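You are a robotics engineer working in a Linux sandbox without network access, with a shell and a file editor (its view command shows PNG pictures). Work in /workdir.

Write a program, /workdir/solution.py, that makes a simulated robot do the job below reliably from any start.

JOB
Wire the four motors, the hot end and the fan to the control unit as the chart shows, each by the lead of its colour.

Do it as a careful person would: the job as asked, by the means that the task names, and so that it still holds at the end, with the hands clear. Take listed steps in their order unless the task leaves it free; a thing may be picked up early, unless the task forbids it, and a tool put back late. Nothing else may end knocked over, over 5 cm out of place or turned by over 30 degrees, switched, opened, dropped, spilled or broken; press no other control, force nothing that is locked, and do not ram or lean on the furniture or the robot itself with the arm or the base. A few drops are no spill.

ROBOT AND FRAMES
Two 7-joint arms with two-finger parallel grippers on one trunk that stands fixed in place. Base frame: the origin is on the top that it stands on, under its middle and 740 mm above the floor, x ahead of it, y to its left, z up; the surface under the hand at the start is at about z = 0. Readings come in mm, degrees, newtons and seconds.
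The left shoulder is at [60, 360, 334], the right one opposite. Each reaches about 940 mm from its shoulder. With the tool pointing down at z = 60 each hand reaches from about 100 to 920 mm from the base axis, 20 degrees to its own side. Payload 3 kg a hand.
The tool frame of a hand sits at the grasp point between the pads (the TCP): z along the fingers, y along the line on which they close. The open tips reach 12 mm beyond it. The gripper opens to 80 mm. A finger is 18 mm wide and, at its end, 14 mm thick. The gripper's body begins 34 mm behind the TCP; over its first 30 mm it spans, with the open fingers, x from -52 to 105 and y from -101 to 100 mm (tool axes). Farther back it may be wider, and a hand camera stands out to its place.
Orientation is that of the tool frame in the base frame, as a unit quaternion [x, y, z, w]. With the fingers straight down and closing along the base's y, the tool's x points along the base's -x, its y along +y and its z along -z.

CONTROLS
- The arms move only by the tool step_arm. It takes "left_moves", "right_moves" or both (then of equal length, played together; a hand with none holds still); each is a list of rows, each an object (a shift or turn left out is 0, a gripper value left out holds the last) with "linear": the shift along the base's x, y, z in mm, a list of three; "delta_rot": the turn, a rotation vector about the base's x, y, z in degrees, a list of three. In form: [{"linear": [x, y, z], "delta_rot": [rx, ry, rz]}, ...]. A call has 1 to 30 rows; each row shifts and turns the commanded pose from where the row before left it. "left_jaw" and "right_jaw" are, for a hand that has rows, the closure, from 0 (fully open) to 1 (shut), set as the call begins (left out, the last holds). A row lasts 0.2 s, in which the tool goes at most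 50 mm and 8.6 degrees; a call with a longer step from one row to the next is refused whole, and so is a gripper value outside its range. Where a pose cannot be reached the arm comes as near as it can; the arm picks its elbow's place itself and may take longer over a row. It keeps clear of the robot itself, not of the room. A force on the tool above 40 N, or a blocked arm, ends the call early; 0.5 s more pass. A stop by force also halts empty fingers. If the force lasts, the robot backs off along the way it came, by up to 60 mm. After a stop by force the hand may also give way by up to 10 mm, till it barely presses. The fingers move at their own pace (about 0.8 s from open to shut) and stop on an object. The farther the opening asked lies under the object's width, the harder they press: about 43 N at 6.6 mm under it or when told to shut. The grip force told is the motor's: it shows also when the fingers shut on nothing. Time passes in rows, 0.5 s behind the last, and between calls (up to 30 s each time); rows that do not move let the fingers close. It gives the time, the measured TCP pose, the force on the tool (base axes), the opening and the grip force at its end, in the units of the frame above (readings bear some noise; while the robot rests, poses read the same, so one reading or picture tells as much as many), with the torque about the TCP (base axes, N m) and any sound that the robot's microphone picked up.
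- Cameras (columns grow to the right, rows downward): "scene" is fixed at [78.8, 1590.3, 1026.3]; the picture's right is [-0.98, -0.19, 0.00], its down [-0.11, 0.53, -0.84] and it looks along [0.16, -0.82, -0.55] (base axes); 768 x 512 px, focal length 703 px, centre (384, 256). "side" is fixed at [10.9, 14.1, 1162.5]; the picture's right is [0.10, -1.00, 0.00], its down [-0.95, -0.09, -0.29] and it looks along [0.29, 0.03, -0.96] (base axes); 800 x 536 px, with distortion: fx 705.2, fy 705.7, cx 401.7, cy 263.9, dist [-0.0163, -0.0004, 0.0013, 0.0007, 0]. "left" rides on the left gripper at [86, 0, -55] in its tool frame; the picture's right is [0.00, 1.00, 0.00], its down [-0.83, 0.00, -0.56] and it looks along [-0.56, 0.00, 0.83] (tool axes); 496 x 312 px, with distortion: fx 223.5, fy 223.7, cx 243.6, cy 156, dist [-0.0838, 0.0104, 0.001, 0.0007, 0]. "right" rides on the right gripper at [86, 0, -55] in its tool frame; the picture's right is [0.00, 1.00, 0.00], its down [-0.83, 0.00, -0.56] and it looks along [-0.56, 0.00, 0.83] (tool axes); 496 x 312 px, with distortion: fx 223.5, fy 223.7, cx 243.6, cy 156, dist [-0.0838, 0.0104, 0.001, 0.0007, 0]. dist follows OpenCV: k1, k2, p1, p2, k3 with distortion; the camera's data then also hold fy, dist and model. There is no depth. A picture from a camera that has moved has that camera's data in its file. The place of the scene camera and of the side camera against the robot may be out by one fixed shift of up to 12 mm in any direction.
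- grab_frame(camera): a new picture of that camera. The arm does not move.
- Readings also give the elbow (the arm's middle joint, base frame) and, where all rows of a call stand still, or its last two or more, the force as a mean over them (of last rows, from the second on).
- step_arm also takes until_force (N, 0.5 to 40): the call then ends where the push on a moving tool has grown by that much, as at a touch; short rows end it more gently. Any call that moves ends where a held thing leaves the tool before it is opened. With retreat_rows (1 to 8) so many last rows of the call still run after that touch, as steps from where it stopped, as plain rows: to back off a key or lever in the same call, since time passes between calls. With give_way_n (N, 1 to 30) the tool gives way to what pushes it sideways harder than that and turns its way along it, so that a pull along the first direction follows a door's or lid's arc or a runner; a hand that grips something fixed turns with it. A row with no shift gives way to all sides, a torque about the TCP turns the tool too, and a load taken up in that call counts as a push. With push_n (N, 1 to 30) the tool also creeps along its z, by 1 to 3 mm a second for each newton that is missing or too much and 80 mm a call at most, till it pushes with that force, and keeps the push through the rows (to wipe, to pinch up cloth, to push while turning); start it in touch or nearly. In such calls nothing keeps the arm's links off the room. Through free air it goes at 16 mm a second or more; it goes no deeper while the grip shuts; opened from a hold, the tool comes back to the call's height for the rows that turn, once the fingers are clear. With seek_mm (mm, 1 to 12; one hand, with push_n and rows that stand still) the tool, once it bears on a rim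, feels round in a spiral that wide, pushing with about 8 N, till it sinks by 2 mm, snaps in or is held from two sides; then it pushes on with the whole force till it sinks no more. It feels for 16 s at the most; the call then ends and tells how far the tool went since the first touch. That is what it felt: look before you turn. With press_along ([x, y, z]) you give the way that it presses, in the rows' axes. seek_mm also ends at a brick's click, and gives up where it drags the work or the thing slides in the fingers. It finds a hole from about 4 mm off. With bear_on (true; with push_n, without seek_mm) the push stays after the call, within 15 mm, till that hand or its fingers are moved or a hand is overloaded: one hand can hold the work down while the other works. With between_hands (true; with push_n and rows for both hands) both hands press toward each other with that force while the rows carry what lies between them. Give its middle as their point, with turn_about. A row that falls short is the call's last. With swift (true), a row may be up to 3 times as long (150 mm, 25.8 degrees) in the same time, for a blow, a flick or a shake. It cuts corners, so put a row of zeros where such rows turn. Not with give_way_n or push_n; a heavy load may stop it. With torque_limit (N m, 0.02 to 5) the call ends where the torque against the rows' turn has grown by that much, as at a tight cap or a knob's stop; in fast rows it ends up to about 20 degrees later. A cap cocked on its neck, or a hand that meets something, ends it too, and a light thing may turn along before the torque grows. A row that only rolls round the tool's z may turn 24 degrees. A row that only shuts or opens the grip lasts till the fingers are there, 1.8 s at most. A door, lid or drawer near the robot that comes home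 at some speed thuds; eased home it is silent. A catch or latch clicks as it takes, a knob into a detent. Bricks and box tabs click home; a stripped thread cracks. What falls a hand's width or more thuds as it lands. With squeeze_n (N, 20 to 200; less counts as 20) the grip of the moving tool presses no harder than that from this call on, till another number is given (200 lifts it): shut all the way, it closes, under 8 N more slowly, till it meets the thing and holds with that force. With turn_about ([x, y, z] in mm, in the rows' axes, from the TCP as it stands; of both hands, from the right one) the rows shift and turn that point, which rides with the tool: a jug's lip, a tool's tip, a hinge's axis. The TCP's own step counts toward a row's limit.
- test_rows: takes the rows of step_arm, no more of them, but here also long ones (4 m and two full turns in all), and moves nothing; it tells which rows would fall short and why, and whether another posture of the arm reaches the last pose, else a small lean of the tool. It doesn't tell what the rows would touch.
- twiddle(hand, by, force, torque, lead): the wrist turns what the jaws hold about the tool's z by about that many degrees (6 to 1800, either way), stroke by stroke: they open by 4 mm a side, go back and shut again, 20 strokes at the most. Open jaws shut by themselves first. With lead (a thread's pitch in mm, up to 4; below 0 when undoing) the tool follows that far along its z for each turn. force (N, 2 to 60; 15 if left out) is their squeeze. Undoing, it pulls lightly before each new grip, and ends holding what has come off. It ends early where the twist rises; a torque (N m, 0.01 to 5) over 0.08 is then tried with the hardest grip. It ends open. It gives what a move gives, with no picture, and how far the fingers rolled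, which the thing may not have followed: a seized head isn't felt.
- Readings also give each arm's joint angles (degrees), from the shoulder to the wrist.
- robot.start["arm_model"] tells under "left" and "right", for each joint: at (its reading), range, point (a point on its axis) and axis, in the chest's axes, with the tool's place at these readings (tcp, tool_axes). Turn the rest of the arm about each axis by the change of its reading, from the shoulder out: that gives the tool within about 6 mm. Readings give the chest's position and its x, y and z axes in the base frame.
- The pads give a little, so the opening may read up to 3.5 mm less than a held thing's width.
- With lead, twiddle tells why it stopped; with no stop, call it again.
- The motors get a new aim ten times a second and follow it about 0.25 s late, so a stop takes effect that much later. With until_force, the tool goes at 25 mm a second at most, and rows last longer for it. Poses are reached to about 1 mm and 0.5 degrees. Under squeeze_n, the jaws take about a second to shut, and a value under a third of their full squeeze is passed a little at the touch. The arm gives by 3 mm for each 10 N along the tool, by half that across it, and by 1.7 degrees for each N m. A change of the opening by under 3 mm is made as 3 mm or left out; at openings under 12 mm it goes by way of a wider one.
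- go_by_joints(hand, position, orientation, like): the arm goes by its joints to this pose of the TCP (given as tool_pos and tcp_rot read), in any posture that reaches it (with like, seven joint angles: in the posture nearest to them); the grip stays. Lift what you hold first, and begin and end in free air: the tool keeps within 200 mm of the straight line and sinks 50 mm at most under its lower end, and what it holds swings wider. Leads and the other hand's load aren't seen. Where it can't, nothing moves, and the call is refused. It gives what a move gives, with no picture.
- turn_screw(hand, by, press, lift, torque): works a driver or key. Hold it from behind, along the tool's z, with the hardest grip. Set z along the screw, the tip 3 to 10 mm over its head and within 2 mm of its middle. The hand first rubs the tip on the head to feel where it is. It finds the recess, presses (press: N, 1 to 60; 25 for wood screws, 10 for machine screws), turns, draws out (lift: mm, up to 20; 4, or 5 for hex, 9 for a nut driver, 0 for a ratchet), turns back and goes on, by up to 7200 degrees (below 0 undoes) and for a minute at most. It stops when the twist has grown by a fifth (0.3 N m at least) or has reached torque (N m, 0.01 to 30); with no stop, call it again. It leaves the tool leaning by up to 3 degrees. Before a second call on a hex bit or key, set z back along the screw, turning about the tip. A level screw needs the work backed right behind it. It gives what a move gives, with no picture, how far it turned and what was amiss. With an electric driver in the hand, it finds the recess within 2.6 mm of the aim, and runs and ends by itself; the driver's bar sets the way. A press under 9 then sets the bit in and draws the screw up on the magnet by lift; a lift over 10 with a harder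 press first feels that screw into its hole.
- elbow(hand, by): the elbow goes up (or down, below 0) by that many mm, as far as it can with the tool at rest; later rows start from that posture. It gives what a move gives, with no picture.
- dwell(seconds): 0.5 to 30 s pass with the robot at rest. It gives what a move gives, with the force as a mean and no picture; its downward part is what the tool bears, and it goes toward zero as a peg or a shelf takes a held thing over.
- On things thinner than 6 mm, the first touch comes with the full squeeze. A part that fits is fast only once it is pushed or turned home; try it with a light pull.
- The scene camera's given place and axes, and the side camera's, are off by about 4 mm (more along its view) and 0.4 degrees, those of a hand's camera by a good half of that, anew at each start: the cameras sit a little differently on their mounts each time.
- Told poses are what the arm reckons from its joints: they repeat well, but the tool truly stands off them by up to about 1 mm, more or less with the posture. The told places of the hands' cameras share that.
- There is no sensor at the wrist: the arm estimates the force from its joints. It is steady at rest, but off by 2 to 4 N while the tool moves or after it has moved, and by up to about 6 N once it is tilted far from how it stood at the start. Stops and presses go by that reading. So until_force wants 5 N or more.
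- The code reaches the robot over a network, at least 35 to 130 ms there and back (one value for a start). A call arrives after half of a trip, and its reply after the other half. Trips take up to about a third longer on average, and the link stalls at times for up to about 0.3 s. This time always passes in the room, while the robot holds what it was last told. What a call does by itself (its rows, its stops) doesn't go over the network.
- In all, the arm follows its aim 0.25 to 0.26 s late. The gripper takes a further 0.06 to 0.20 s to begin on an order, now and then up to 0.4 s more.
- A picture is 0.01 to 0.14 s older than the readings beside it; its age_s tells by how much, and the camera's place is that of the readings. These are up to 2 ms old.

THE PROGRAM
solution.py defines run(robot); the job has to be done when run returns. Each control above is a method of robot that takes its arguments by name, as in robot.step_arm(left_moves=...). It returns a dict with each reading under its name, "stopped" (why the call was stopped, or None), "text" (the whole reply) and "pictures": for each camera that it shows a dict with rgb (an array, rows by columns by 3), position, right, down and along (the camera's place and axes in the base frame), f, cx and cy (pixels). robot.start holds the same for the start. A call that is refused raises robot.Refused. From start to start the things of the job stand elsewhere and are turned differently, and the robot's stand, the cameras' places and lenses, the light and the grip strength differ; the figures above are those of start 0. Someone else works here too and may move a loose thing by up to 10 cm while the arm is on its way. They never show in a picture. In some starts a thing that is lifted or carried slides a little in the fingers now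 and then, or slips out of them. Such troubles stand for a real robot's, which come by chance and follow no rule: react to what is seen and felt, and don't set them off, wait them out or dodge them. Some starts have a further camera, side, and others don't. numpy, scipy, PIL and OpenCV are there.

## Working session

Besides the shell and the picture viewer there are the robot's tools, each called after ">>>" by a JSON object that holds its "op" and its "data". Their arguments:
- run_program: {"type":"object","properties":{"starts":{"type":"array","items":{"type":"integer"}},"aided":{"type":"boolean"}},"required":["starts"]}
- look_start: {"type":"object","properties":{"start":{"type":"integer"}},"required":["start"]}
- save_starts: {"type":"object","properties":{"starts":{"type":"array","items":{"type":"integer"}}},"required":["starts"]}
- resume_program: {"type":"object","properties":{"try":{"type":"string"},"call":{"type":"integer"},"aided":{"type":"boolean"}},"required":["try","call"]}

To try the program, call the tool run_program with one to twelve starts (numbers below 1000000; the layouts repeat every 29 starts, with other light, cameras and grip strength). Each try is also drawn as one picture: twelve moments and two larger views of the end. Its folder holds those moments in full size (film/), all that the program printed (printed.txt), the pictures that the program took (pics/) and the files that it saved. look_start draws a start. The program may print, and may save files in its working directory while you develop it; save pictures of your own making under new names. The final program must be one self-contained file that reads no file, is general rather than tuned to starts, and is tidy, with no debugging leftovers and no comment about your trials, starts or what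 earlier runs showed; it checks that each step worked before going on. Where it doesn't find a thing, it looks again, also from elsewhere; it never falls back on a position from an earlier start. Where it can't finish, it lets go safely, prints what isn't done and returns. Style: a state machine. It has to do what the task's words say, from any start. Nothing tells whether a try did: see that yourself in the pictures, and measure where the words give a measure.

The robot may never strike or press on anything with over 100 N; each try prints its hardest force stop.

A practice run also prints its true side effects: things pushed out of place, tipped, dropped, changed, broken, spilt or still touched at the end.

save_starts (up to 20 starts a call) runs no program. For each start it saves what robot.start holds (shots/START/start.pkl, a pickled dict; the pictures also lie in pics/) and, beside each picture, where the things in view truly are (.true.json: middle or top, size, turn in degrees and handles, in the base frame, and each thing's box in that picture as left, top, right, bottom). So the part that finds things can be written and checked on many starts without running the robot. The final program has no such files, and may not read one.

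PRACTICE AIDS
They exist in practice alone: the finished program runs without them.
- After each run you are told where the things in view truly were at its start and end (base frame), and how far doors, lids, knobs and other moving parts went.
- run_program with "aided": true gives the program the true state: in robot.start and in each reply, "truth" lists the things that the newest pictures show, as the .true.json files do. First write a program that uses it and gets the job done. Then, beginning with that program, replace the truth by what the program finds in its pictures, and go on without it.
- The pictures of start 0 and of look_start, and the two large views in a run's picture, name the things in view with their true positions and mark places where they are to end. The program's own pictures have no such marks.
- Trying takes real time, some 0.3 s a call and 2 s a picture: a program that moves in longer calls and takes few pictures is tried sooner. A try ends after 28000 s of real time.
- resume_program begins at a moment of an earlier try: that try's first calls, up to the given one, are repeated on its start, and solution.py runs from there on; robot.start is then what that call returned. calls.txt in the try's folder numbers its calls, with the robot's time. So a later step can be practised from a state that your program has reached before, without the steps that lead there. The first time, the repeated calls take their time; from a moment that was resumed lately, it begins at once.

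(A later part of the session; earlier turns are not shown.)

```bash
cd /workdir; sed -n 1,420p dev/parts/50_job.py
```

```text
# --------------------------------------------------------------------------- the state machine

class Wiring:
    """Each state is a method that does one step, checks it and returns the next state."""

    OPEN = 26                   # the jaws' opening for letting go on the table
    MOST_TASKS = 70
    MOST_SETBACKS = 40
    MOST_MISSES = 8             # in catching one plug
    MOST_HAND_OVERS = 4         # of one lead, before it is laid down again

    def __init__(self, robot):
        self.arms = {name: Arm(robot, name) for name in SIDES}
        for arm, partner in permutations(self.arms.values()):
            arm.partner = partner
        self.rig = self.planner = self.task = None
        self.arm = None         # the hand that is at work
        self.held = {}          # for each hand that has the lead: its plug's pose, or None for a poor hold
        self.way_back = []      # the poses by which a lead in hand would be laid down again, unless it hangs
        self.hanging = None     # the lower plug of a lead that is held up
        self.views = []         # the pictures of that plug
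        self.records = {colour: Record() for colour in COLOURS}
        self.pressed = set()    # (colour, end) of plugs that looked doubtful and have been tried by touch
        self.tasks = self.setbacks = self.misses = self.hand_overs = self.blank_looks = 0

    @property
    def seated(self):
        """(colour, end) of the plugs that are home."""
        return {(colour, end) for colour, record in self.records.items() for end in record.seated}

    @property
    def record(self):
        return self.records[self.task.colour]

    def run(self):
        state = self.find_rig
        while state:
            try:
                log(self, state.__name__)  #DBG
                state = state()
            except Setback as setback:
                print(f'Setback: {setback}')
                self.setbacks += 1
                if self.held:
                    state = self.lay_down
                else:
                    state = self.finish if state == self.recover else self.recover

    # ---- poses

    def lookout(self, arm, x=-36, y=290):
        """Where a hand sees its half of the table from straight above."""
        return Pose(self.rig.world([x, arm.side * y, 330]), self.rig.yaw, -34)

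    def aside(self, arm):
        """Where a hand waits while the other one works."""
        return Pose(self.rig.world([0, arm.side * 460, 380]), self.rig.yaw, 0)

    def midway(self, arm):
        """Where a hand turns from upright to level and back."""
        return Pose(np.array([430, arm.side * 60, 400]))

    def innermost_first(self):
        """The arms, the one first that has to leave the middle before the other can move."""
        return sorted(self.arms.values(), key=lambda arm: arm.side * self.rig.local(arm.pose.p)[1])

    def withdraw(self, arm):
        """Lift the hand into free air: straight up or, if it is hemmed in, towards the middle."""
        pose = arm.pose
        if pose.tilt < -45:
            arm.glide(self.midway(arm))
        elif pose.p[2] < 140:
            try:
                arm.glide(pose.shifted(25 * UP), arm.outward(pose._replace(p=at_height(pose.p, 160))))
            except Setback:
                arm.glide(arm.outward(arm.pose.toward(pose._replace(p=np.array([350, 0, 250])), 0.5)))

    def view_sockets(self, arm, ys):
        """Close views of the sockets from these places along the rig."""
        poses = [Pose(arm.rig.world([-20, y, 100]), arm.rig.yaw) for y in ys]
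        arm.travel(poses[0].shifted(50 * UP))
        views = []
        for pose in poses:
            arm.glide(pose)
            views.append(arm.look('rig'))
        arm.glide(poses[-1].shifted(50 * UP))
        return views

    # ---- states: getting to know the place

    def find_rig(self):
        """Look for the control unit until two pictures agree on it."""
        sightings, shots = [], {name: [] for name in SIDES}
        for arm in self.arms.values():
            arm.grip(80)
            arm.glide(arm.pose._replace(p=at_height(arm.pose.p, max(arm.pose.p[2], 370))))
        for x, y in [(500, 250), (500, 140), (440, 200), (560, 200), (500, 340)]:
            for arm in self.arms.values():
                arm.travel(Pose(np.array([x, arm.side * y, 340.0]), 0, -34))
                view = arm.look('first')
                shots[arm.name].append((view, arm.pose.p, arm.axes))
                sightings.append(spot_unit(view))
            support, rig = max(((sum(m for m, r in sightings if m > 0.6 and span(r.origin, rig.origin) < 15), rig)
                                for _, rig in sightings), key=lambda entry: entry[0])
            print('  unit', [(round(m, 2), r.origin.round()) for m, r in sightings])  #DBG
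            if len(sightings) > 2 and support > 1.2:
                self.rig = rig
                for arm in self.arms.values():
                    arm.rig, arm.mount = rig, arm.mount + fit_mount(shots[arm.name])
                return self.measure_rig
        print('The control unit was not found.')
        return self.finish

    def measure_rig(self):
        """Each hand finds the sockets with its own camera, so that its small errors cancel."""
        for arm in self.arms.values():
            arm.travel(self.lookout(arm))
        for arm in self.arms.values():
            match, rig = fit_rig(self.view_sockets(arm, [arm.side * 40, arm.side * 230]), arm.rig)
            print('  rig', arm.name, round(match, 2), rig.origin.round(1), round(rig.yaw, 2), arm.mount.round(1))  #DBG
            if match < 0.3:
                self.rig = None
                raise Setback('the sockets are not where the control unit seemed to be')
            arm.rig = self.rig = rig
            arm.travel(self.lookout(arm))
        return self.survey

    def survey(self):
        """Look at the whole table and choose what to do next; if nothing, look from elsewhere."""
        self.task = None
        x, y = [(-36, 290), (60, 380), (-36, 190), (-90, 340)][self.blank_looks]
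        for arm in self.innermost_first():
            if np.linalg.norm(arm.pose.p - self.lookout(arm, x, y).p) > 5:
                arm.travel(self.lookout(arm, x, y))
        survey = Survey([arm.look('survey') for arm in self.arms.values()], self.rig, self.seated)
        complete = len(self.seated) == len(COLOURS) * len(ENDS)
        for colour, end in sorted(self.seated - self.pressed):
            if not self.blank_looks and survey.shows_empty(colour, end) or complete and self.records[colour].tugged:
                return self.doubt(colour, end)
        if complete:
            return self.inspect
        for arm in self.arms.values():
            arm.partner.neighbour = arm.balls(arm.posture(self.aside(arm)))
        self.planner = Planner(survey, self.arms, self.records)
        self.task = self.planner.next_task()
        if self.task is None:
            self.blank_looks += 1
            return self.survey if self.blank_looks < 4 else self.finish
        self.blank_looks, self.hand_overs, self.tasks = 0, 0, self.tasks + 1
        return self.make_room if self.tasks <= self.MOST_TASKS else self.finish

    # ---- states: taking a lead off the table

    def make_room(self):
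        self.arm = self.task.arm
        self.arm.partner.travel(self.aside(self.arm.partner))
        return {'pick': self.pick, 'pinch': self.pinch, 'unplug': self.unplug,
                'sweep': self.sweep, 'drag': self.drag, 'press': self.press}[self.task.kind]

    def set_down(self):
        """Bring the shut fingers down to where a stroke begins."""
        arm, (high, above, low, stop) = self.arm, self.task.path
        self.record.tried.append(low.p)
        self.record.sweeps += 1
        print('  sweep', low.p, round(low.yaw), low.tilt, stop.p)  #DBG
        arm.grip(0)
        arm.travel(high, above, low)
        arm.glide(above)
        if arm.lower(low):
            raise Setback('the fingers came down on something')

    def sweep(self):
        """Set the shut fingers down beside the cable and draw them over the table."""
        arm, (_, _, low, stop) = self.arm, self.task.path
        self.set_down()
        caught = arm.glide(stop, stride=10, until_force=9)
        show(arm, 'swept')  #DBG
        arm.glide(arm.pose.shifted((25 if caught else 6) * ahead(bearing(low.p - stop.p))))
        self.withdraw(arm)
        return self.survey

    def drag(self):
        """Set the shut fingers on the plug, press lightly and draw it along."""
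        arm, stop = self.arm, self.task.path[-1]
        self.set_down()
        arm.glide(arm.pose.shifted(-3 * UP))
        show(arm, 'pressing')  #DBG
        arm.glide(arm.pose.shifted(at_height(stop.p - arm.pose.p, 0)), stride=5, until_force=15)
        show(arm, 'dragged')  #DBG
        self.withdraw(arm)
        return self.survey

    def go_over(self):
        """Bring the open hand over the place to take the lead by, and look at it."""
        arm, plug, grip = self.arm, self.task.plug, self.task.grip
        self.record.tried.append(plug.p)
        arm.grip(grip.opening)
        arm.travel(*approach(arm, plug, grip))
        return arm.look('high')

    def way_down(self, plug):
        """The approach to the plug, askew if the hand only fits so: the jaws will turn the plug."""
        for slant in (0, 4, -4, 8, -8, 12, -12):
            down = approach(self.arm, plug._replace(yaw=plug.yaw + slant), self.task.grip)
            if self.arm.can_glide(self.arm.joints, down, margin=2):
                return down
            print('   why', slant, why(self.arm, down, 2, self.arm.joints))  #DBG
        raise Setback(f'the hand does not fit at the {plug.colour} lead')

    def pinch(self):
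        """Centre the jaws on the lead and shut them on it."""
        arm, colour, hold = self.arm, self.task.colour, self.task.plug
        view = self.go_over()
        hold = spot_cable(view, hold) if self.task.grip.opening < self.OPEN else spot_again(view, hold, period=180)
        if hold is None:
            raise Setback(f'the {colour} lead is no longer where it lay')
        high, low, above, grasp = self.way_down(hold)
        arm.glide(high, low, above)
        arm.lower(grasp)
        width = arm.grip(0)
        show(arm, f'pinched {(hold.p - self.task.plug.p).round(1)}')  #DBG
        if not 2 < width < (4.5 if self.task.grip.opening < self.OPEN else 20):
            raise Setback(f'the jaws stopped at {width} mm, so they do not have the {colour} lead alone')
        self.held[arm], self.way_back = None, [high, above, grasp]
        self.lift(above, high)
        return self.hang

    def pick(self):
        """Find the plug again from close by, twice on the way down, and grip it."""
        arm, colour = self.arm, self.task.colour
        views = [self.go_over()]
        plug = spot_again(views[0], self.task.plug)
        if plug is None:
            raise Setback(f'the {colour} plug is no longer where it lay')
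        plug = fit_plug(views, plug)
        high, low = self.way_down(plug)[:2]
        arm.glide(high, low)
        views.append(arm.look('low'))
        plug = fit_plug(views, plug)
        print('  plug', plug.p.round(1), np.round([plug.yaw, plug.pitch, plug.roll]), round(plug.match, 2))  #DBG
        if plug.match < self.least_match():
            raise Setback(f'the {colour} plug does not show clearly')
        above, grasp = self.way_down(plug)[2:]
        arm.glide(above)
        if arm.lower(grasp):
            raise Setback(f'the fingers came down on something at the {colour} plug')
        width = arm.grip(0)
        show(arm, 'grasp')  #DBG
        if not 9 < width < (20 if self.planner.finger_room(plug) > 3 else FLAT[1]):
            raise Setback(f'the jaws stopped at {width} mm, so they do not have the {colour} plug alone')
        self.held[arm] = Plug(colour, (plug.p - arm.pose.p) @ arm.frame * [1, 0, 1], 0, 1, plug.pitch - arm.pose.tilt)
        self.way_back = [high, above, grasp]
        retreat = grasp.shifted(2 * UP - 18 * ahead(grasp.yaw))
        if self.planner.is_pinned(plug) and arm.can_glide(arm.joints, [grasp, retreat, retreat.shifted(12 * UP)], margin=2):
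            arm.glide(retreat, retreat.shifted(12 * UP), stride=8)
            above = retreat.shifted(15 * UP)
        self.lift(above, high)
        return self.hang

    def unplug(self):
        """Draw the plug out of its socket by its body."""
        arm, colour, grip = self.arm, self.task.colour, self.task.grip
        high, _, above, grasp = approach(arm, self.task.plug, grip)
        self.go_over()
        arm.glide(above)
        if arm.lower(grasp) or not FLAT[0] < arm.grip(0) < FLAT[1]:
            raise Setback(f'the {colour} plug could not be gripped in its socket')
        arm.glide(grasp.shifted(-STAND_OFF * ahead(grasp.yaw)), stride=1.5)
        show(arm, 'unplugged')  #DBG
        self.record.seated.clear()
        self.held[arm], self.way_back = in_hand(colour, grip), self.way_off_rig(arm)
        self.lift(high.shifted(-STAND_OFF * ahead(grasp.yaw)))
        return self.hang

    def lift(self, *poses):
        """Raise the lead; slowly, if it has to be drawn from under one that is wired."""
        for other in self.planner.wired():
            self.records[other].tugged |= self.planner.burial(other, self.task.colour) > 420
        if self.arm.glide(*poses, until_force=10 if self.planner.is_trapped(self.task.colour) else None):
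            raise Setback(f'the {self.task.colour} lead is caught, or has slipped')

    def least_match(self):
        """How well a plug has to show to be trusted: less well, the more often it was tried."""
        return max(0.47 - 0.06 * len(self.record.tried), 0.2)

    def holds_well(self, arm, askew=14):
        """See and feel that the hand has a plug flat between its pads, and how it sits there.
        At its socket, the plug has to be level to within askew."""
        held = self.held[arm]
        if held and FLAT[0] < arm.read('width') < FLAT[1]:
            held = fit_held(arm.look('held'), held, arm.pose.p, arm.frame)
            print('  held', arm.name, held.p.round(1), (held.p - self.held[arm].p).round(1), np.round([held.yaw, held.pitch], 1), round(held.match, 2), arm.read('width'))  #DBG
            home = docking(arm, held)[-1]
            if (held.match > self.least_match() and abs(held.pitch + home.tilt) < askew
                    and not arm.rig.touches(home.p + arm.HULL @ home.axes.T, 1)):
                self.held[arm] = held
                return True
        self.held[arm] = None
        return False

    # ---- states: getting one plug into each hand

    def hang(self):
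        """Lift the lead until it hangs free, and bring the other hand over for its lower plug."""
        arm, catcher, (top, last) = self.arm, self.arm.partner, self.task.path
        self.lift(top)
        self.way_back = []
        if not self.task.to_wire:
            self.record.shelved = True
            return self.lay_down
        arm.glide(last, stride=25)
        show(arm, f'hang {arm.joints.round()}')  #DBG
        catcher.grip(catching(catcher, self.task.colour).opening)
        catcher.travel(self.midway(catcher))
        self.hanging, self.misses = dangling(catcher, self.task.colour), 0
        return self.sight

    def sight(self):
        """Let the lead come to rest and look at its plug from two sides; if need be, from higher
        up and lower down as well."""
        catcher = self.arm.partner
        expected, usual = self.hanging, dangling(catcher, self.task.colour)
        usual.p[1] = expected.p[1]
        catcher.call('dwell', seconds=4)
        for rise in (0 * UP, 90 * UP, -90 * UP):
            self.views = []
            for forward in (70, -10):
                catcher.glide(reaching(catcher, usual, 150).shifted(rise + [forward, 0, 0]))
                self.views.append(catcher.look('sight'))
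            plug = facing(find_hanging(self.views, expected._replace(p=expected.p + rise)), usual.yaw)
            print('  sight', (plug.p - expected.p).round(1), np.round([plug.yaw - usual.yaw, plug.pitch + 90, plug.roll]), round(plug.match, 2))  #DBG
            if plug.match > 0.5 - 0.03 * self.misses:
                self.hanging = plug
                return self.catch if abs(plug.yaw - usual.yaw) < 27 else self.turn_lead(usual.yaw - plug.yaw)
        return self.turn_lead(60)

    def way_in(self):
        """The free hand's poses near the hanging plug and at it, as square to it as they can be."""
        catcher, plug = self.arm.partner, self.hanging
        usual = dangling(catcher, plug.colour)
        for share in (1, 0.7, 0.4):
            aim = plug._replace(yaw=usual.yaw + share * (plug.yaw - usual.yaw), pitch=np.clip(plug.pitch, -90 - 45 * share, -68))
            way = [reaching(catcher, aim, 45), reaching(catcher, aim)]
            if catcher.can_glide(catcher.joints, [catcher.pose, *way]):
                return way
            print('   why', share, why(catcher, [catcher.pose, *way], 4, catcher.joints))  #DBG
        return None

    def catch(self):
        """Look again from close by and, if the plug has kept still, shut the free hand on it."""
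        catcher, seen = self.arm.partner, self.hanging
        grip, way, start = catching(catcher, seen.colour), self.way_in(), catcher.pose
        if way:
            catcher.glide(way[0])
            self.hanging = plug = fit_hanging([*self.views, catcher.look('near')], seen)
            print('  near', (plug.p - seen.p).round(1), np.round([plug.yaw - seen.yaw, plug.pitch + 90, plug.roll]), round(plug.match, 2))  #DBG
            way = plug.match > seen.match - 0.12 and self.way_in()
        if way:
            catcher.glide(way[1], stride=15)
            catcher.grip(0)
            show(catcher, 'caught')  #DBG
            self.held[catcher] = in_hand(seen.colour, grip)
            if self.holds_well(catcher, 7 + self.misses):
                return self.draw_apart
            del self.held[catcher]
            catcher.grip(grip.opening)
            catcher.glide(way[0], stride=25)
        catcher.glide(start)
        return self.turn_lead(15)

    def turn_lead(self, by):
        """Turn the hanging lead and bring its plug as near the usual place as the holding arm's
        elbow allows. Unless the plug leans, half a turn more or less will do as well."""
        arm, pose, plug = self.arm, self.arm.pose, self.hanging
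        self.misses += 1
        if self.misses > self.MOST_MISSES:
            raise Setback(f'the hanging {plug.colour} plug could not be caught')
        yaw = arm.side * (pose.yaw + by)
        yaw = arm.side * (np.clip(unwrap(yaw, -45), -185, 92) if leans(plug) else 92 - (92 - yaw) % 180)
        offset = turn(yaw - pose.yaw) @ (pose.p - plug.p)
        x, y, z = dangling(arm.partner, plug.colour).p + offset
        goal = Pose(np.array([max(x, 370), arm.side * max(arm.side * y, 230), z]), yaw)
        self.hanging = plug._replace(p=goal.p - offset, yaw=plug.yaw + yaw - pose.yaw)
        arm.travel(goal)
        show(arm, f'turned {by:.0f}')  #DBG
        return self.sight

    def draw_apart(self):
        """Right the lower hand and bring the upper one down beside it. If the upper one's hold
        will not do for plugging in, it is to let go, and catch that end in turn."""
        arm, catcher = self.arm, self.arm.partner
        length = 0.83 * np.linalg.norm(arm.pose.p - catcher.pose.p)
        slope, tilt = (np.interp(length, [180, 270], limits) for limits in ([40, 22], [-60, -20]))
        righted = Pose(np.array([390, catcher.side * 60, 480]), catcher.side * 55, tilt)
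        yaw = arm.side * 60 if self.held[arm] else 0.7 * arm.pose.yaw
        arm.glide_together(Pose(righted.p + length * turn(arm.side * 90, slope)[:, 0], yaw), righted)
        return self.carry if self.holds_well(arm) else self.give_up

    def give_up(self):
        """The working hand lets go of a lead that the other one has too, and leaves it to that one."""
        arm, holder = self.arm, self.arm.partner
        del self.held[arm]
        arm.grip(self.OPEN if arm.pose.p[2] < 140 else 60)
        arm.glide(arm.pose.shifted(60 * UP))
        self.withdraw(arm)
        arm.travel(self.aside(arm))
        top = holder.outward(Pose(at_height(holder.pose.p, max(holder.pose.p[2], 450)), holder.side * 30), radius=400)
        self.arm, self.hand_overs = holder, self.hand_overs + 1
        self.task = self.task._replace(arm=holder, path=[top, hanger(holder)], to_wire=self.hand_overs <= self.MOST_HAND_OVERS)
        self.way_back = self.way_off_rig(holder)
        return self.hang

    # ---- states: plugging in

    def carry(self):
        """Bring both plugs to the rig side by side, the one for the device before its socket."""
        self.arm = arm = self.arms[CHART[self.task.colour].hand]
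        high, low = abreast(arm, self.held[arm])
```

```bash
cd /workdir; sed -n 420,560p dev/parts/50_job.py; cat dev/parts/debug.py
```

```text
        high, low = abreast(arm, self.held[arm])
        arm.glide_together(*high)
        arm.travel(high[0], *docking(arm, self.held[arm]))
        arm.glide_together(*low)
        print('  carried', arm.joints.round(), arm.partner.joints.round())  #DBG
        return self.plug_in

    def plug_in(self):
        """Line the plug up with its socket, feel for the hole and push until it snaps home.
        Another attempt begins where the hole was felt, or else a little lower or higher."""
        arm, colour = self.arm, self.task.colour
        way = ahead(arm.rig.yaw)
        arm.glide(*docking(arm, self.held[arm])[:2], stride=30)
        self.way_back = self.way_off_rig(arm)
        offset = 0 * UP
        for rise in (-2, 2, -1, 0):
            if not self.holds_well(arm, 18):
                raise Setback(f'the {colour} plug has slipped in the fingers')
            _, before, home = (pose.shifted(offset) for pose in docking(arm, self.held[arm]))
            arm.glide(before, home.shifted(-11 * way))
            arm.glide(home.shifted(5 * way), stride=1.0, until_force=28)
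            show(arm, f'push {(arm.pose.p - home.p).round(1)}')  #DBG
            if not arm.heard('snap'):
                arm.play(arm.STILL * 3, push_n=30, seek_mm=4, press_along=way.tolist())
                show(arm, f'seek {(arm.pose.p - home.p).round(1)} ' + str(arm.reading.get(f'the {arm.name} tool went since the first touch')))  #DBG
            if arm.heard('snap'):
                return self.let_go
            miss = arm.pose.p - home.p
            offset = offset + miss - (miss @ way) * way if miss @ way > -4 else rise * UP
            arm.glide(arm.pose.shifted(-STAND_OFF * way), stride=10)
        raise Setback(f'the {colour} plug did not go into the {end_for(arm, colour)}')

    def let_go(self):
        """Open the jaws no wider than the neighbouring plugs allow, and leave upwards."""
        arm = self.arm
        self.record.seated.add(end_for(arm, self.task.colour))
        self.pressed.clear()
        del self.held[arm]
        arm.grip(20)
        self.withdraw(arm)
        if not self.held:
            return self.survey
        self.arm, self.way_back = arm.partner, self.way_off_rig(arm.partner)
        arm.travel(self.aside(arm))
        return self.plug_in

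    # ---- states: the end, and setbacks

    def inspect(self):
        """Look closely at every plug in its socket."""
        for arm in self.arms.values():
            arm.partner.travel(self.aside(arm.partner))
            views = self.view_sockets(arm, [arm.side * y for y in (48, 190, 290)])
            for colour, end in sorted(self.seated - self.pressed):
                if CHART[colour].hand == arm.name:
                    seat = arm.rig.seat(colour, end)
                    plug = fit_seated(min(views, key=lambda view: span(view.origin, seat)), colour, seat, arm.rig.yaw)
                    print('  seated', colour, end, (plug.p - seat).round(1), round(plug.match, 2))  #DBG
                    if plug.match < 0.35 or span(plug.p, seat) > 3.2:
                        return self.doubt(colour, end)
            arm.travel(self.lookout(arm))
        return self.finish

    def doubt(self, colour, end):
        self.pressed.add((colour, end))
        arm = self.arms[CHART[colour].hand]
        self.task = Task('press', arm if end == 'device' else arm.partner, colour)
        return self.make_room

    def press(self):
        """With the fingers astride the cable, push on the back of a plug that does not look home."""
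        arm, colour = self.arm, self.task.colour
        end, way = end_for(arm, colour), ahead(arm.rig.yaw)
        home = Pose(arm.rig.seat(colour, end) - 22 * way + 8 * UP, arm.rig.yaw)
        behind = home.shifted(-9 * way)
        arm.grip(12)
        arm.travel(behind.shifted(110 * UP), behind)
        arm.glide(behind.shifted(18 * UP))
        if not arm.lower(behind):
            felt = arm.glide(home.shifted(9 * way), stride=1.0, until_force=26)
            show(arm, f'press {colour} {end} {felt} {(arm.pose.p - home.p).round(1)}')  #DBG
            if not felt:
                print(f'The {colour} lead has come off the {end}.')
                self.record.seated.remove(end)
            arm.glide(arm.pose.shifted(-4 * way))
        self.withdraw(arm)
        return self.survey

    def way_off_rig(self, arm):
        """The way to put a plug down straight from where it is, but not close to the rig."""
        x, y, z = self.rig.local(arm.pose.p)
        return [Pose(self.rig.world([min(x, -70), y, height]), arm.pose.yaw) for height in (max(z, 60), 60, 18)]

    def lay_down(self):
        """Lay down a lead that is in one hand. If both hands had it, one of them begins afresh."""
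        holders = [arm for arm in self.held if arm.read('width') > 1.5]
        if len(self.held) == 2 and holders:
            self.arm = self.arm if len(holders) == 2 else holders[0].partner
            if self.setbacks < self.MOST_SETBACKS:
                return self.give_up
        self.held = {}
        if holders:
            arm = holders[0]
            arm.partner.grip(self.OPEN)
            self.withdraw(arm.partner)
            arm.partner.travel(self.aside(arm.partner))
            if not self.way_back:
                self.way_back = self.planner.lane(self.task._replace(arm=arm))
                print('  lane', self.way_back[0].p, self.way_back[-1].p)  #DBG
                arm.travel(*self.way_back)
            arm.glide(*self.way_back[:-1], stride=30)
            arm.lower(self.way_back[-1])
        return self.recover

    def recover(self):
        """Get both hands into free air, empty, and start afresh."""
        if self.setbacks >= self.MOST_SETBACKS:
            return self.finish
        for arm in self.arms.values():
            arm.grip(self.OPEN)
            self.withdraw(arm)
        return self.survey if self.rig else self.find_rig

    def finish(self):
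        """Leave the hands open and clear, and tell what is not done."""
        for arm in self.arms.values():
            try:
                arm.grip(self.OPEN)
                self.withdraw(arm)
                if self.rig:
                    arm.travel(self.aside(arm))
            except Setback as setback:
                print(f'Setback: {setback}')
        missing = [f'{colour} lead at the {CHART[colour].name if end == "device" else "control unit"}'
                   for colour in COLOURS for end in ENDS if (colour, end) not in self.seated]
        print('Not done: ' + ', '.join(missing) if missing else 'All six leads are wired.')
        return None


def run(robot):
    Wiring(robot).run()


import pickle, time
_n=[0]; _t0=time.time()
np.set_printoptions(precision=1,suppress=True,linewidth=220,legacy='1.25')
def dump(arm, r, tag):
    d={'pic':r['pictures'][arm.name],'truth':r.get('truth'),'hand':arm.name,'tag':tag,'mount':arm.mount,'rig':arm.rig and (*arm.rig.origin[:2],arm.rig.yaw),
       'state':{k:v for k,v in arm.reading.items() if k not in('pictures','truth','arm_model')}}
    pickle.dump(d,open(f'd{_n[0]:03d}_{tag}.pkl','wb')); _n[0]+=1
def show(arm,tag):
    l=arm.reading; p=arm.pose
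    print('   ',tag,p.p,round(p.yaw,1),round(p.tilt,1),'F',arm.read('ft_force'),'w',arm.read('width'),(l['stopped'] or '')[:50],l.get('heard',''))
def log(job,name):
    if max(a.reading['time_s'] for a in job.arms.values())>1500 and job.setbacks<job.MOST_SETBACKS and name=='survey': job.setbacks=job.MOST_SETBACKS; raise Setback('debug time limit')
    if name in('survey','recover','finish','inspect'): print(name,'t',max(a.reading['time_s'] for a in job.arms.values()),'real',round(time.time()-_t0),'d',_n[0],'seated',len(job.seated))
import builtins
_log=open('log.txt','w')
def print(*a):
    builtins.print(*a,file=_log,flush=True)
    if a and isinstance(a[0],str) and not a[0].startswith((' ','survey','recover','inspect')): builtins.print(*a)
def why(self,poses,margin=4.0,j=None):
    j=self.posture(poses[0]) if j is None else j; last=j
    if j is None: return ('start',poses[0])
    for pose in [poses[0]]+self.steps(poses[0],poses[1:],45):
        j=self.follow(j,pose)
        if j is None: return ('ik',pose.p.round(),round(pose.yaw),round(pose.tilt),round(span(pose.p,self.shoulder)),last.round())
        if not self.is_free(j,margin):
            nb=self.neighbour; self.neighbour=np.zeros((0,4)); k=self.is_free(j,margin); self.neighbour=nb
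            return ('other arm' if k else 'hit',self.rig.local(pose.p).round(),round(pose.yaw),round(pose.tilt),self.rig.local(self.chain(j)[2][3]).round(),j.round())
        last=j
```

```bash
cd /workdir; cat dev/parts/10_geometry.py dev/parts/20_arm.py
```

```text
"""Wire the four motors, the hot end and the fan of the test rig to its control unit.

Lengths are in mm and angles in degrees. A yaw is the direction in which a plug's tongue
points, or in which the hand would push a plug that it holds; 0 is the base's x.
"""
from collections import namedtuple
from itertools import permutations, product

import cv2
import numpy as np
from scipy import ndimage
from scipy.sparse.csgraph import dijkstra
from scipy.spatial import cKDTree
from scipy.spatial.transform import Rotation

# --------------------------------------------------------------------------- the job

# The wiring chart: a lead's hue, the places of its two sockets along the rig (measured from
# the control unit's middle), the width of its tongues and the hand on its device's side.
Wire = namedtuple('Wire', 'name hue device unit tongue hand')
CHART = {
    'red': Wire('motor X', 2, 150, 80, 12, 'left'),
    'green': Wire('motor Y', 133, 310, 48, 12, 'left'),
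    'blue': Wire('motor Z', 220, 230, 16, 12, 'left'),
    'yellow': Wire('motor E', 50, -230, -16, 12, 'right'),
    'orange': Wire('hot end', 24, -310, -48, 8, 'right'),
    'purple': Wire('fan', 272, -150, -80, 8, 'right'),
}
COLOURS = tuple(CHART)
ENDS = ('device', 'unit')
SIDES = {'left': 1, 'right': -1}

SOCKET_Z = 37.0                 # height of the sockets' middles
PLUG_Z = 5.5                    # height of the middle of a plug that lies flat
TONGUE = 18.0                   # from a plug's middle to the end of its tongue
FLAT = (13.5, 16.4)             # the jaws' opening on a plug that lies flat between the pads
UP = np.array([0.0, 0.0, 1.0])


class Setback(Exception):
    """A step did not work out."""


# --------------------------------------------------------------------------- geometry

def turn(yaw=0.0, pitch=0.0, roll=0.0):
    """The axes of a thing that points along yaw, with its nose raised by pitch."""
    (cy, cp, cr), (sy, sp, sr) = (f(np.radians([yaw, pitch, roll])) for f in (np.cos, np.sin))
    return (np.array([[cy, -sy, 0], [sy, cy, 0], [0, 0, 1]])
            @ np.array([[cp, 0, -sp], [0, 1, 0], [sp, 0, cp]])
            @ np.array([[1, 0, 0], [0, cr, -sr], [0, sr, cr]]))


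def ahead(yaw):
    return np.array([np.cos(np.radians(yaw)), np.sin(np.radians(yaw)), 0.0])


def bearing(vector):
    return np.degrees(np.arctan2(vector[1], vector[0]))


def unwrap(angle, near=0.0):
    return (angle - near + 180) % 360 - 180 + near


def at_height(point, z):
    return np.array([point[0], point[1], z], float)


def span(a, b):
    """Distance over the table."""
    return float(np.hypot(a[0] - b[0], a[1] - b[1]))


def lattice(*ranges):
    """All combinations of the given coordinates, as rows."""
    return np.stack(np.meshgrid(*ranges, indexing='ij'), -1).reshape(-1, len(ranges)).astype(float)


class Pose(namedtuple('Pose', 'p yaw tilt', defaults=(0.0, 0.0))):
    """A pose of the tool: fingers down, camera behind, finger tips swung forward by tilt."""

    @property
    def axes(self):
        return turn(self.yaw, self.tilt) * [-1, 1, -1]

    def shifted(self, shift):
        return self._replace(p=self.p + shift)

    def toward(self, other, share):
        return Pose(*(a + share * (b - a) for a, b in zip(self, other)))


class Rig:
    """The rig and what stands round it. Its origin is on the table under the middle of the
    control unit's sockets; x leads into the sockets."""

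    HALF_LENGTH = 368
    WALL = -620
    # Boxes as x from, x to, y from, y to, top: plate, unit, devices, pulleys, fan, hot end.
    BOXES = np.array(
        [(4, 90, -HALF_LENGTH, HALF_LENGTH, 20), (2, 90, -104, 104, 61)]
        + [(2, 60, w.device - 22, w.device + 22, 61) for w in CHART.values()]
        + [(20, 38, w.device - 12, w.device + 12, 81) for w in CHART.values() if w.tongue == 12]
        + [(39, 56, -172, -128, 101), (29, 56, -324, -296, 103)], float)

    def __init__(self, x, y, yaw):
        self.origin, self.yaw, self.axes = np.array([x, y, 0.0]), yaw, turn(yaw)

    def world(self, local):
        return np.asarray(local, float) @ self.axes.T + self.origin

    def local(self, points):
        return (np.asarray(points, float) - self.origin) @ self.axes

    def seat(self, colour, end):
        """Where the middle of a plug is when it is home in this socket."""
        return self.world([-10, getattr(CHART[colour], end), SOCKET_Z])

    def touches(self, points, margin):
        """Does a point come within margin of the rig, the chart behind it or the wall?"""
        x, y, z = self.local(points).T[:, :, None]
        x0, x1, y0, y1, top = self.BOXES.T
        rig = (x > x0 - margin) & (x < x1 + margin) & (y > y0 - margin) & (y < y1 + margin) \
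            & (z < top + margin)
        chart = (x > 80 + 0.35 * z - margin) & (abs(y) < 340) & (z < 320)
        return bool(rig.any() or chart.any() or (y < self.WALL + 15 + margin).any())


# --------------------------------------------------------------------------- the arms

class Arm:
    """An arm with its hand: a model to try moves on, and the moves themselves."""

    # Points on the hand's outside, in the tool frame: fingers, body, motor block, camera, wrist.
    HULL = np.vstack([
        lattice([-9, 9], [-27, -9, 9, 27], [12, -12]),
        lattice([-22, 0, 22], np.linspace(-101, 101, 15), [-34]),
        lattice([-30, 30], [-101, 101], [-90]),
        lattice([-52, -37], [-16, 0, 16], [-44]),
        lattice([60, 85, 105], [-24, 0, 24], [-38]),
        lattice([-60, 60], [-60, 60], [-150, -300])])
    STILL = [{'linear': [0, 0, 0]}]

    def __init__(self, robot, name):
        self.robot, self.name, self.side = robot, name, SIDES[name]
        self.reading = robot.start
        self.rig = self.partner = None
        self.neighbour = np.zeros((0, 4))
        self.mount = np.zeros(3)
        model, chest = robot.start['arm_model'][name], np.array(robot.start['chest position'])
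        self.rest = np.array(model['at'])
        self.limits = np.array(model['range']).T
        self.pivots = np.array(model['point']) + chest
        self.hinges = np.array(model['axis']) / np.linalg.norm(model['axis'], axis=1)[:, None]
        self.rest_tcp = np.array(model['tcp']) + chest
        self.rest_axes = np.array(model['tool_axes']).T
        self.shoulder = self.pivots[0]

    # ---- readings

    def read(self, what):
        return self.reading[f'{self.name}_{what}']

    @property
    def joints(self):
        return np.array(self.read('joint angles'))

    @property
    def axes(self):
        return Rotation.from_quat(self.read('tcp_rot')).as_matrix()

    @property
    def frame(self):
        """The hand's upright frame: x the way a held plug points, z from the fingers to the wrist."""
        return self.axes * [-1, 1, -1]

    @property
    def pose(self):
        p, axes = np.array(self.read('tool_pos')), self.axes
        yaw = unwrap(bearing(axes[:, 1]) - 90, bearing(p - self.shoulder) + self.side * self.joints[6])
        return Pose(p, yaw, np.degrees(np.arctan2(axes[:, 2] @ ahead(yaw), -axes[2, 2])))

    def heard(self, sound):
        return sound in str(self.reading.get('heard'))

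    # ---- the model

    def easy_yaw(self, p):
        """The yaw at p with the wrist in the middle of its range."""
        return bearing(p - self.shoulder) + self.side * self.limits[:, 6].mean()

    def chain(self, joints):
        """The tool's place and axes and the joints' places and axes in this posture."""
        turns = Rotation.from_rotvec(self.hinges * np.radians(joints - self.rest)[:, None])
        axes, shift, pivots, hinges = np.eye(3), np.zeros(3), [], []
        for pivot, hinge, rotation in zip(self.pivots, self.hinges, turns.as_matrix()):
            pivots.append(axes @ pivot + shift)
            hinges.append(axes @ hinge)
            shift = shift + axes @ (pivot - rotation @ pivot)
            axes = axes @ rotation
        return axes @ self.rest_tcp + shift, axes @ self.rest_axes, np.array(pivots), np.array(hinges)

    def follow(self, joints, pose, rounds=5, ease=1.0):
        """The nearest posture with the tool at pose, or None if that is out of range.
        ease tells how readily each joint moves."""
        goal = pose.axes
        for _ in range(rounds):
            tcp, axes, pivots, hinges = self.chain(joints)
            error = np.r_[(pose.p - tcp) / 500, Rotation.from_matrix(goal @ axes.T).as_rotvec()]
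            if abs(error).max() < 0.002:
                break
            jacobian = ease * np.vstack([np.cross(hinges, tcp - pivots).T / 500, hinges.T])
            step = ease * np.degrees(jacobian.T @ np.linalg.solve(jacobian @ jacobian.T + 5e-4 * np.eye(6), error))
            joints = joints + step * min(1.0, 25 / abs(step).max())
        inside = (joints > self.limits[0] + 3).all() and (joints < self.limits[1] - 3).all()
        return joints if inside and abs(error).max() < 0.02 and joints[3] > 45 else None

    def posture(self, pose):
        """A posture for pose with the elbow up and the forearm hardly rolled, or None."""
        azimuth = bearing(pose.p - self.shoulder)
        seed = np.array([-self.side * azimuth, 0, 0, 140, 0, 40, self.side * (pose.yaw - azimuth)])
        return self.follow(seed, pose, rounds=20, ease=np.array([1, 1, 1, 1, 0.15, 1, 1]))

    def entry(self, poses):
        """The posture at the first pose from which the arm ends up best placed at the last."""
        joints = self.posture(poses[-1])
        for pose in self.steps(poses[-1], poses[-2::-1], 45):
            if joints is not None:
                joints = self.follow(joints, pose)
        return joints

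    def outward(self, pose, most=np.inf, radius=345):
        """The pose, moved away from the shoulder to where the arm is not folded up tight."""
        lack = np.clip(radius + 3 * max(pose.tilt, 0) - span(pose.p, self.shoulder), 0, most)
        return pose.shifted(lack * ahead(bearing(pose.p - self.shoulder)))

    def balls(self, joints):
        """The whole arm as balls (x, y, z, radius), for the other arm to keep off."""
        tcp, axes, pivots, _ = self.chain(joints)
        spine = [at_height(self.shoulder, 0), self.shoulder, pivots[3], pivots[5], tcp - 60 * axes[:, 2]]
        centres = np.vstack([np.linspace(a, b, 8) for a, b in zip(spine, spine[1:])])
        return np.column_stack([centres, np.repeat([112, 112, 85, 120], 8)])

    def fits(self, pose, margin):
        """Does the hand keep off the rig, the chart, the wall, the post and both arms?"""
        return self.is_clear(pose.p + self.HULL @ pose.axes.T, margin)

    def is_clear(self, hull, margin):
        post = np.hypot(np.maximum(hull[:, 0], 0), 1.45 * hull[:, 1]) < 86 + margin
        base = (np.hypot(*(hull - self.shoulder)[:, :2].T) < 112 + margin) & (hull[:, 2] < 450)
        neighbour = np.linalg.norm(hull[:, None] - self.neighbour[:, :3], axis=2) < self.neighbour[:, 3] + margin
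        return not (post.any() or base.any() or neighbour.any() or (self.rig and self.rig.touches(hull, margin)))

    def is_free(self, joints, margin):
        """Does the hand fit in this posture, with the elbow and the wrist off the wall?"""
        if joints is None:
            return False
        tcp, axes, pivots, _ = self.chain(joints)
        return (self.is_clear(tcp + self.HULL @ axes.T, margin)
                and not (self.rig and self.rig.local(pivots[3:])[:, 1].min() < Rig.WALL + 98))

    @staticmethod
    def steps(start, poses, stride):
        """Poses a row apart, in straight lines from start through poses."""
        out = []
        for pose in poses:
            count = max(np.linalg.norm(pose.p - start.p) / stride,
                        np.hypot(pose.yaw - start.yaw, pose.tilt - start.tilt) / 7.5)
            count = int(count) + 1
            out += [start.toward(pose, (k + 1) / count) for k in range(count)]
            start = pose
        return out

    def can_glide(self, joints, poses, margin=4.0):
        """Can the tool start at the first pose and go through the others in straight lines?"""
        for pose in [poses[0]] + self.steps(poses[0], poses[1:], 45):
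            if joints is not None:
                joints = self.follow(joints, pose)
            if not self.is_free(joints, margin):
                return False
        return True

    def route(self, start, goal, depth=2):
        """The stations by which the arm can go by its joints from start to goal, or None.
        Each of these is a pose with its posture."""
        if not self.is_free(goal[1], 2):
            return None
        if all(self.is_free(joints, 8) for joints in np.linspace(start[1], goal[1], 11)[1:-1]):
            return [goal]
        if depth:
            pose = self.outward(start[0].toward(goal[0], 0.5).shifted(30 * UP))
            first = self.route(start, (pose, self.posture(pose)), depth - 1)
            second = first and self.route(first[-1], goal, depth - 1)
            if second:
                return first + second
        return None

    # ---- moves

    def call(self, control, **arguments):
        try:
            self.reading = self.partner.reading = getattr(self.robot, control)(**arguments)
        except self.robot.Refused as refusal:
            raise Setback(f'the {self.name} arm refused a move: {refusal}') from None
        for arm in (self, self.partner):
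            arm.neighbour = arm.partner.balls(arm.partner.joints)
        return self.reading

    def play(self, rows, **options):
        return self.call('step_arm', **{f'{self.name}_moves': rows}, **options)

    def check_arrival(self, pose):
        if self.reading['stopped'] or np.linalg.norm(self.pose.p - pose.p) > 8:
            raise Setback(f'the {self.name} arm did not arrive: {self.reading["stopped"] or "out of reach"}')

    def travel(self, *poses):
        """Go to the first pose through free air: by the joints, to end in a fresh posture from
        which the other poses can be reached; or else straight, or by turning the wrist alone."""
        pose = poses[0]
        try:
            self.swing(pose, self.entry(poses))
        except Setback:
            print('  travel fallback', self.name, self.pose, pose)  #DBG
            if self.can_glide(self.joints, [self.pose, pose], margin=0):
                self.glide(pose)
            else:
                wrist = self.side * (pose.yaw - self.pose.yaw) * np.eye(7)[6]
                self.swing(pose, self.follow(self.joints + wrist, pose, rounds=20))

    def swing(self, pose, posture):
        for station, joints in self.route((self.pose, self.joints), (pose, posture)) or []:
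            self.call('go_by_joints', hand=self.name, position=station.p.tolist(), like=joints.tolist(),
                      orientation=Rotation.from_matrix(station.axes).as_quat().tolist())
            self.check_arrival(station)
        self.check_arrival(pose)

    def rows(self, steps):
        """The rows that lead from where the tool is through these poses."""
        rows, p, axes = [], self.pose.p, self.axes
        for pose in steps:
            rows.append({'linear': (pose.p - p).tolist(),
                         'delta_rot': Rotation.from_matrix(pose.axes @ axes.T).as_rotvec(degrees=True).tolist()})
            p, axes = pose.p, pose.axes
        return rows

    def glide(self, *poses, stride=45.0, until_force=None):
        """Go through poses in straight lines. With until_force, tell whether a touch ended it."""
        rows = self.rows(self.steps(self.pose, poses, stride))
        options = {'until_force': until_force} if until_force else {}
        for first in range(0, len(rows), 30):
            if self.play(rows[first:first + 30], **options)['stopped']:
                break
        if until_force:
            return bool(self.reading['stopped']) or np.linalg.norm(self.pose.p - poses[-1].p) > 4
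        self.check_arrival(poses[-1])
        return False

    def glide_together(self, own, partners):
        """Go straight to one pose while the other hand goes straight to the other, in step."""
        goals = {self: own, self.partner: partners}
        count = min(max(len(arm.steps(arm.pose, [goal], 30)) for arm, goal in goals.items()), 30)
        self.call('step_arm', **{f'{arm.name}_moves': arm.rows(arm.pose.toward(goal, (k + 1) / count) for k in range(count))
                                 for arm, goal in goals.items()})
        for arm, goal in goals.items():
            arm.check_arrival(goal)

    def lower(self, pose):
        """Come down to pose gently, and tell whether the hand met something well above it."""
        return self.glide(pose, stride=4, until_force=9) and self.pose.p[2] > pose.p[2] + 2.5

    def grip(self, opening, **options):
        """Drive the jaws to this opening and tell where they stopped."""
        self.play(self.STILL, **{f'{self.name}_jaw': 1 - opening / 80}, **options)
        return self.read('width')

    def look(self, tag=''):
        picture = self.robot.grab_frame(camera=self.name)
        dump(self, picture, tag)  #DBG
        return View(picture['pictures'][self.name], self.axes @ self.mount)
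```

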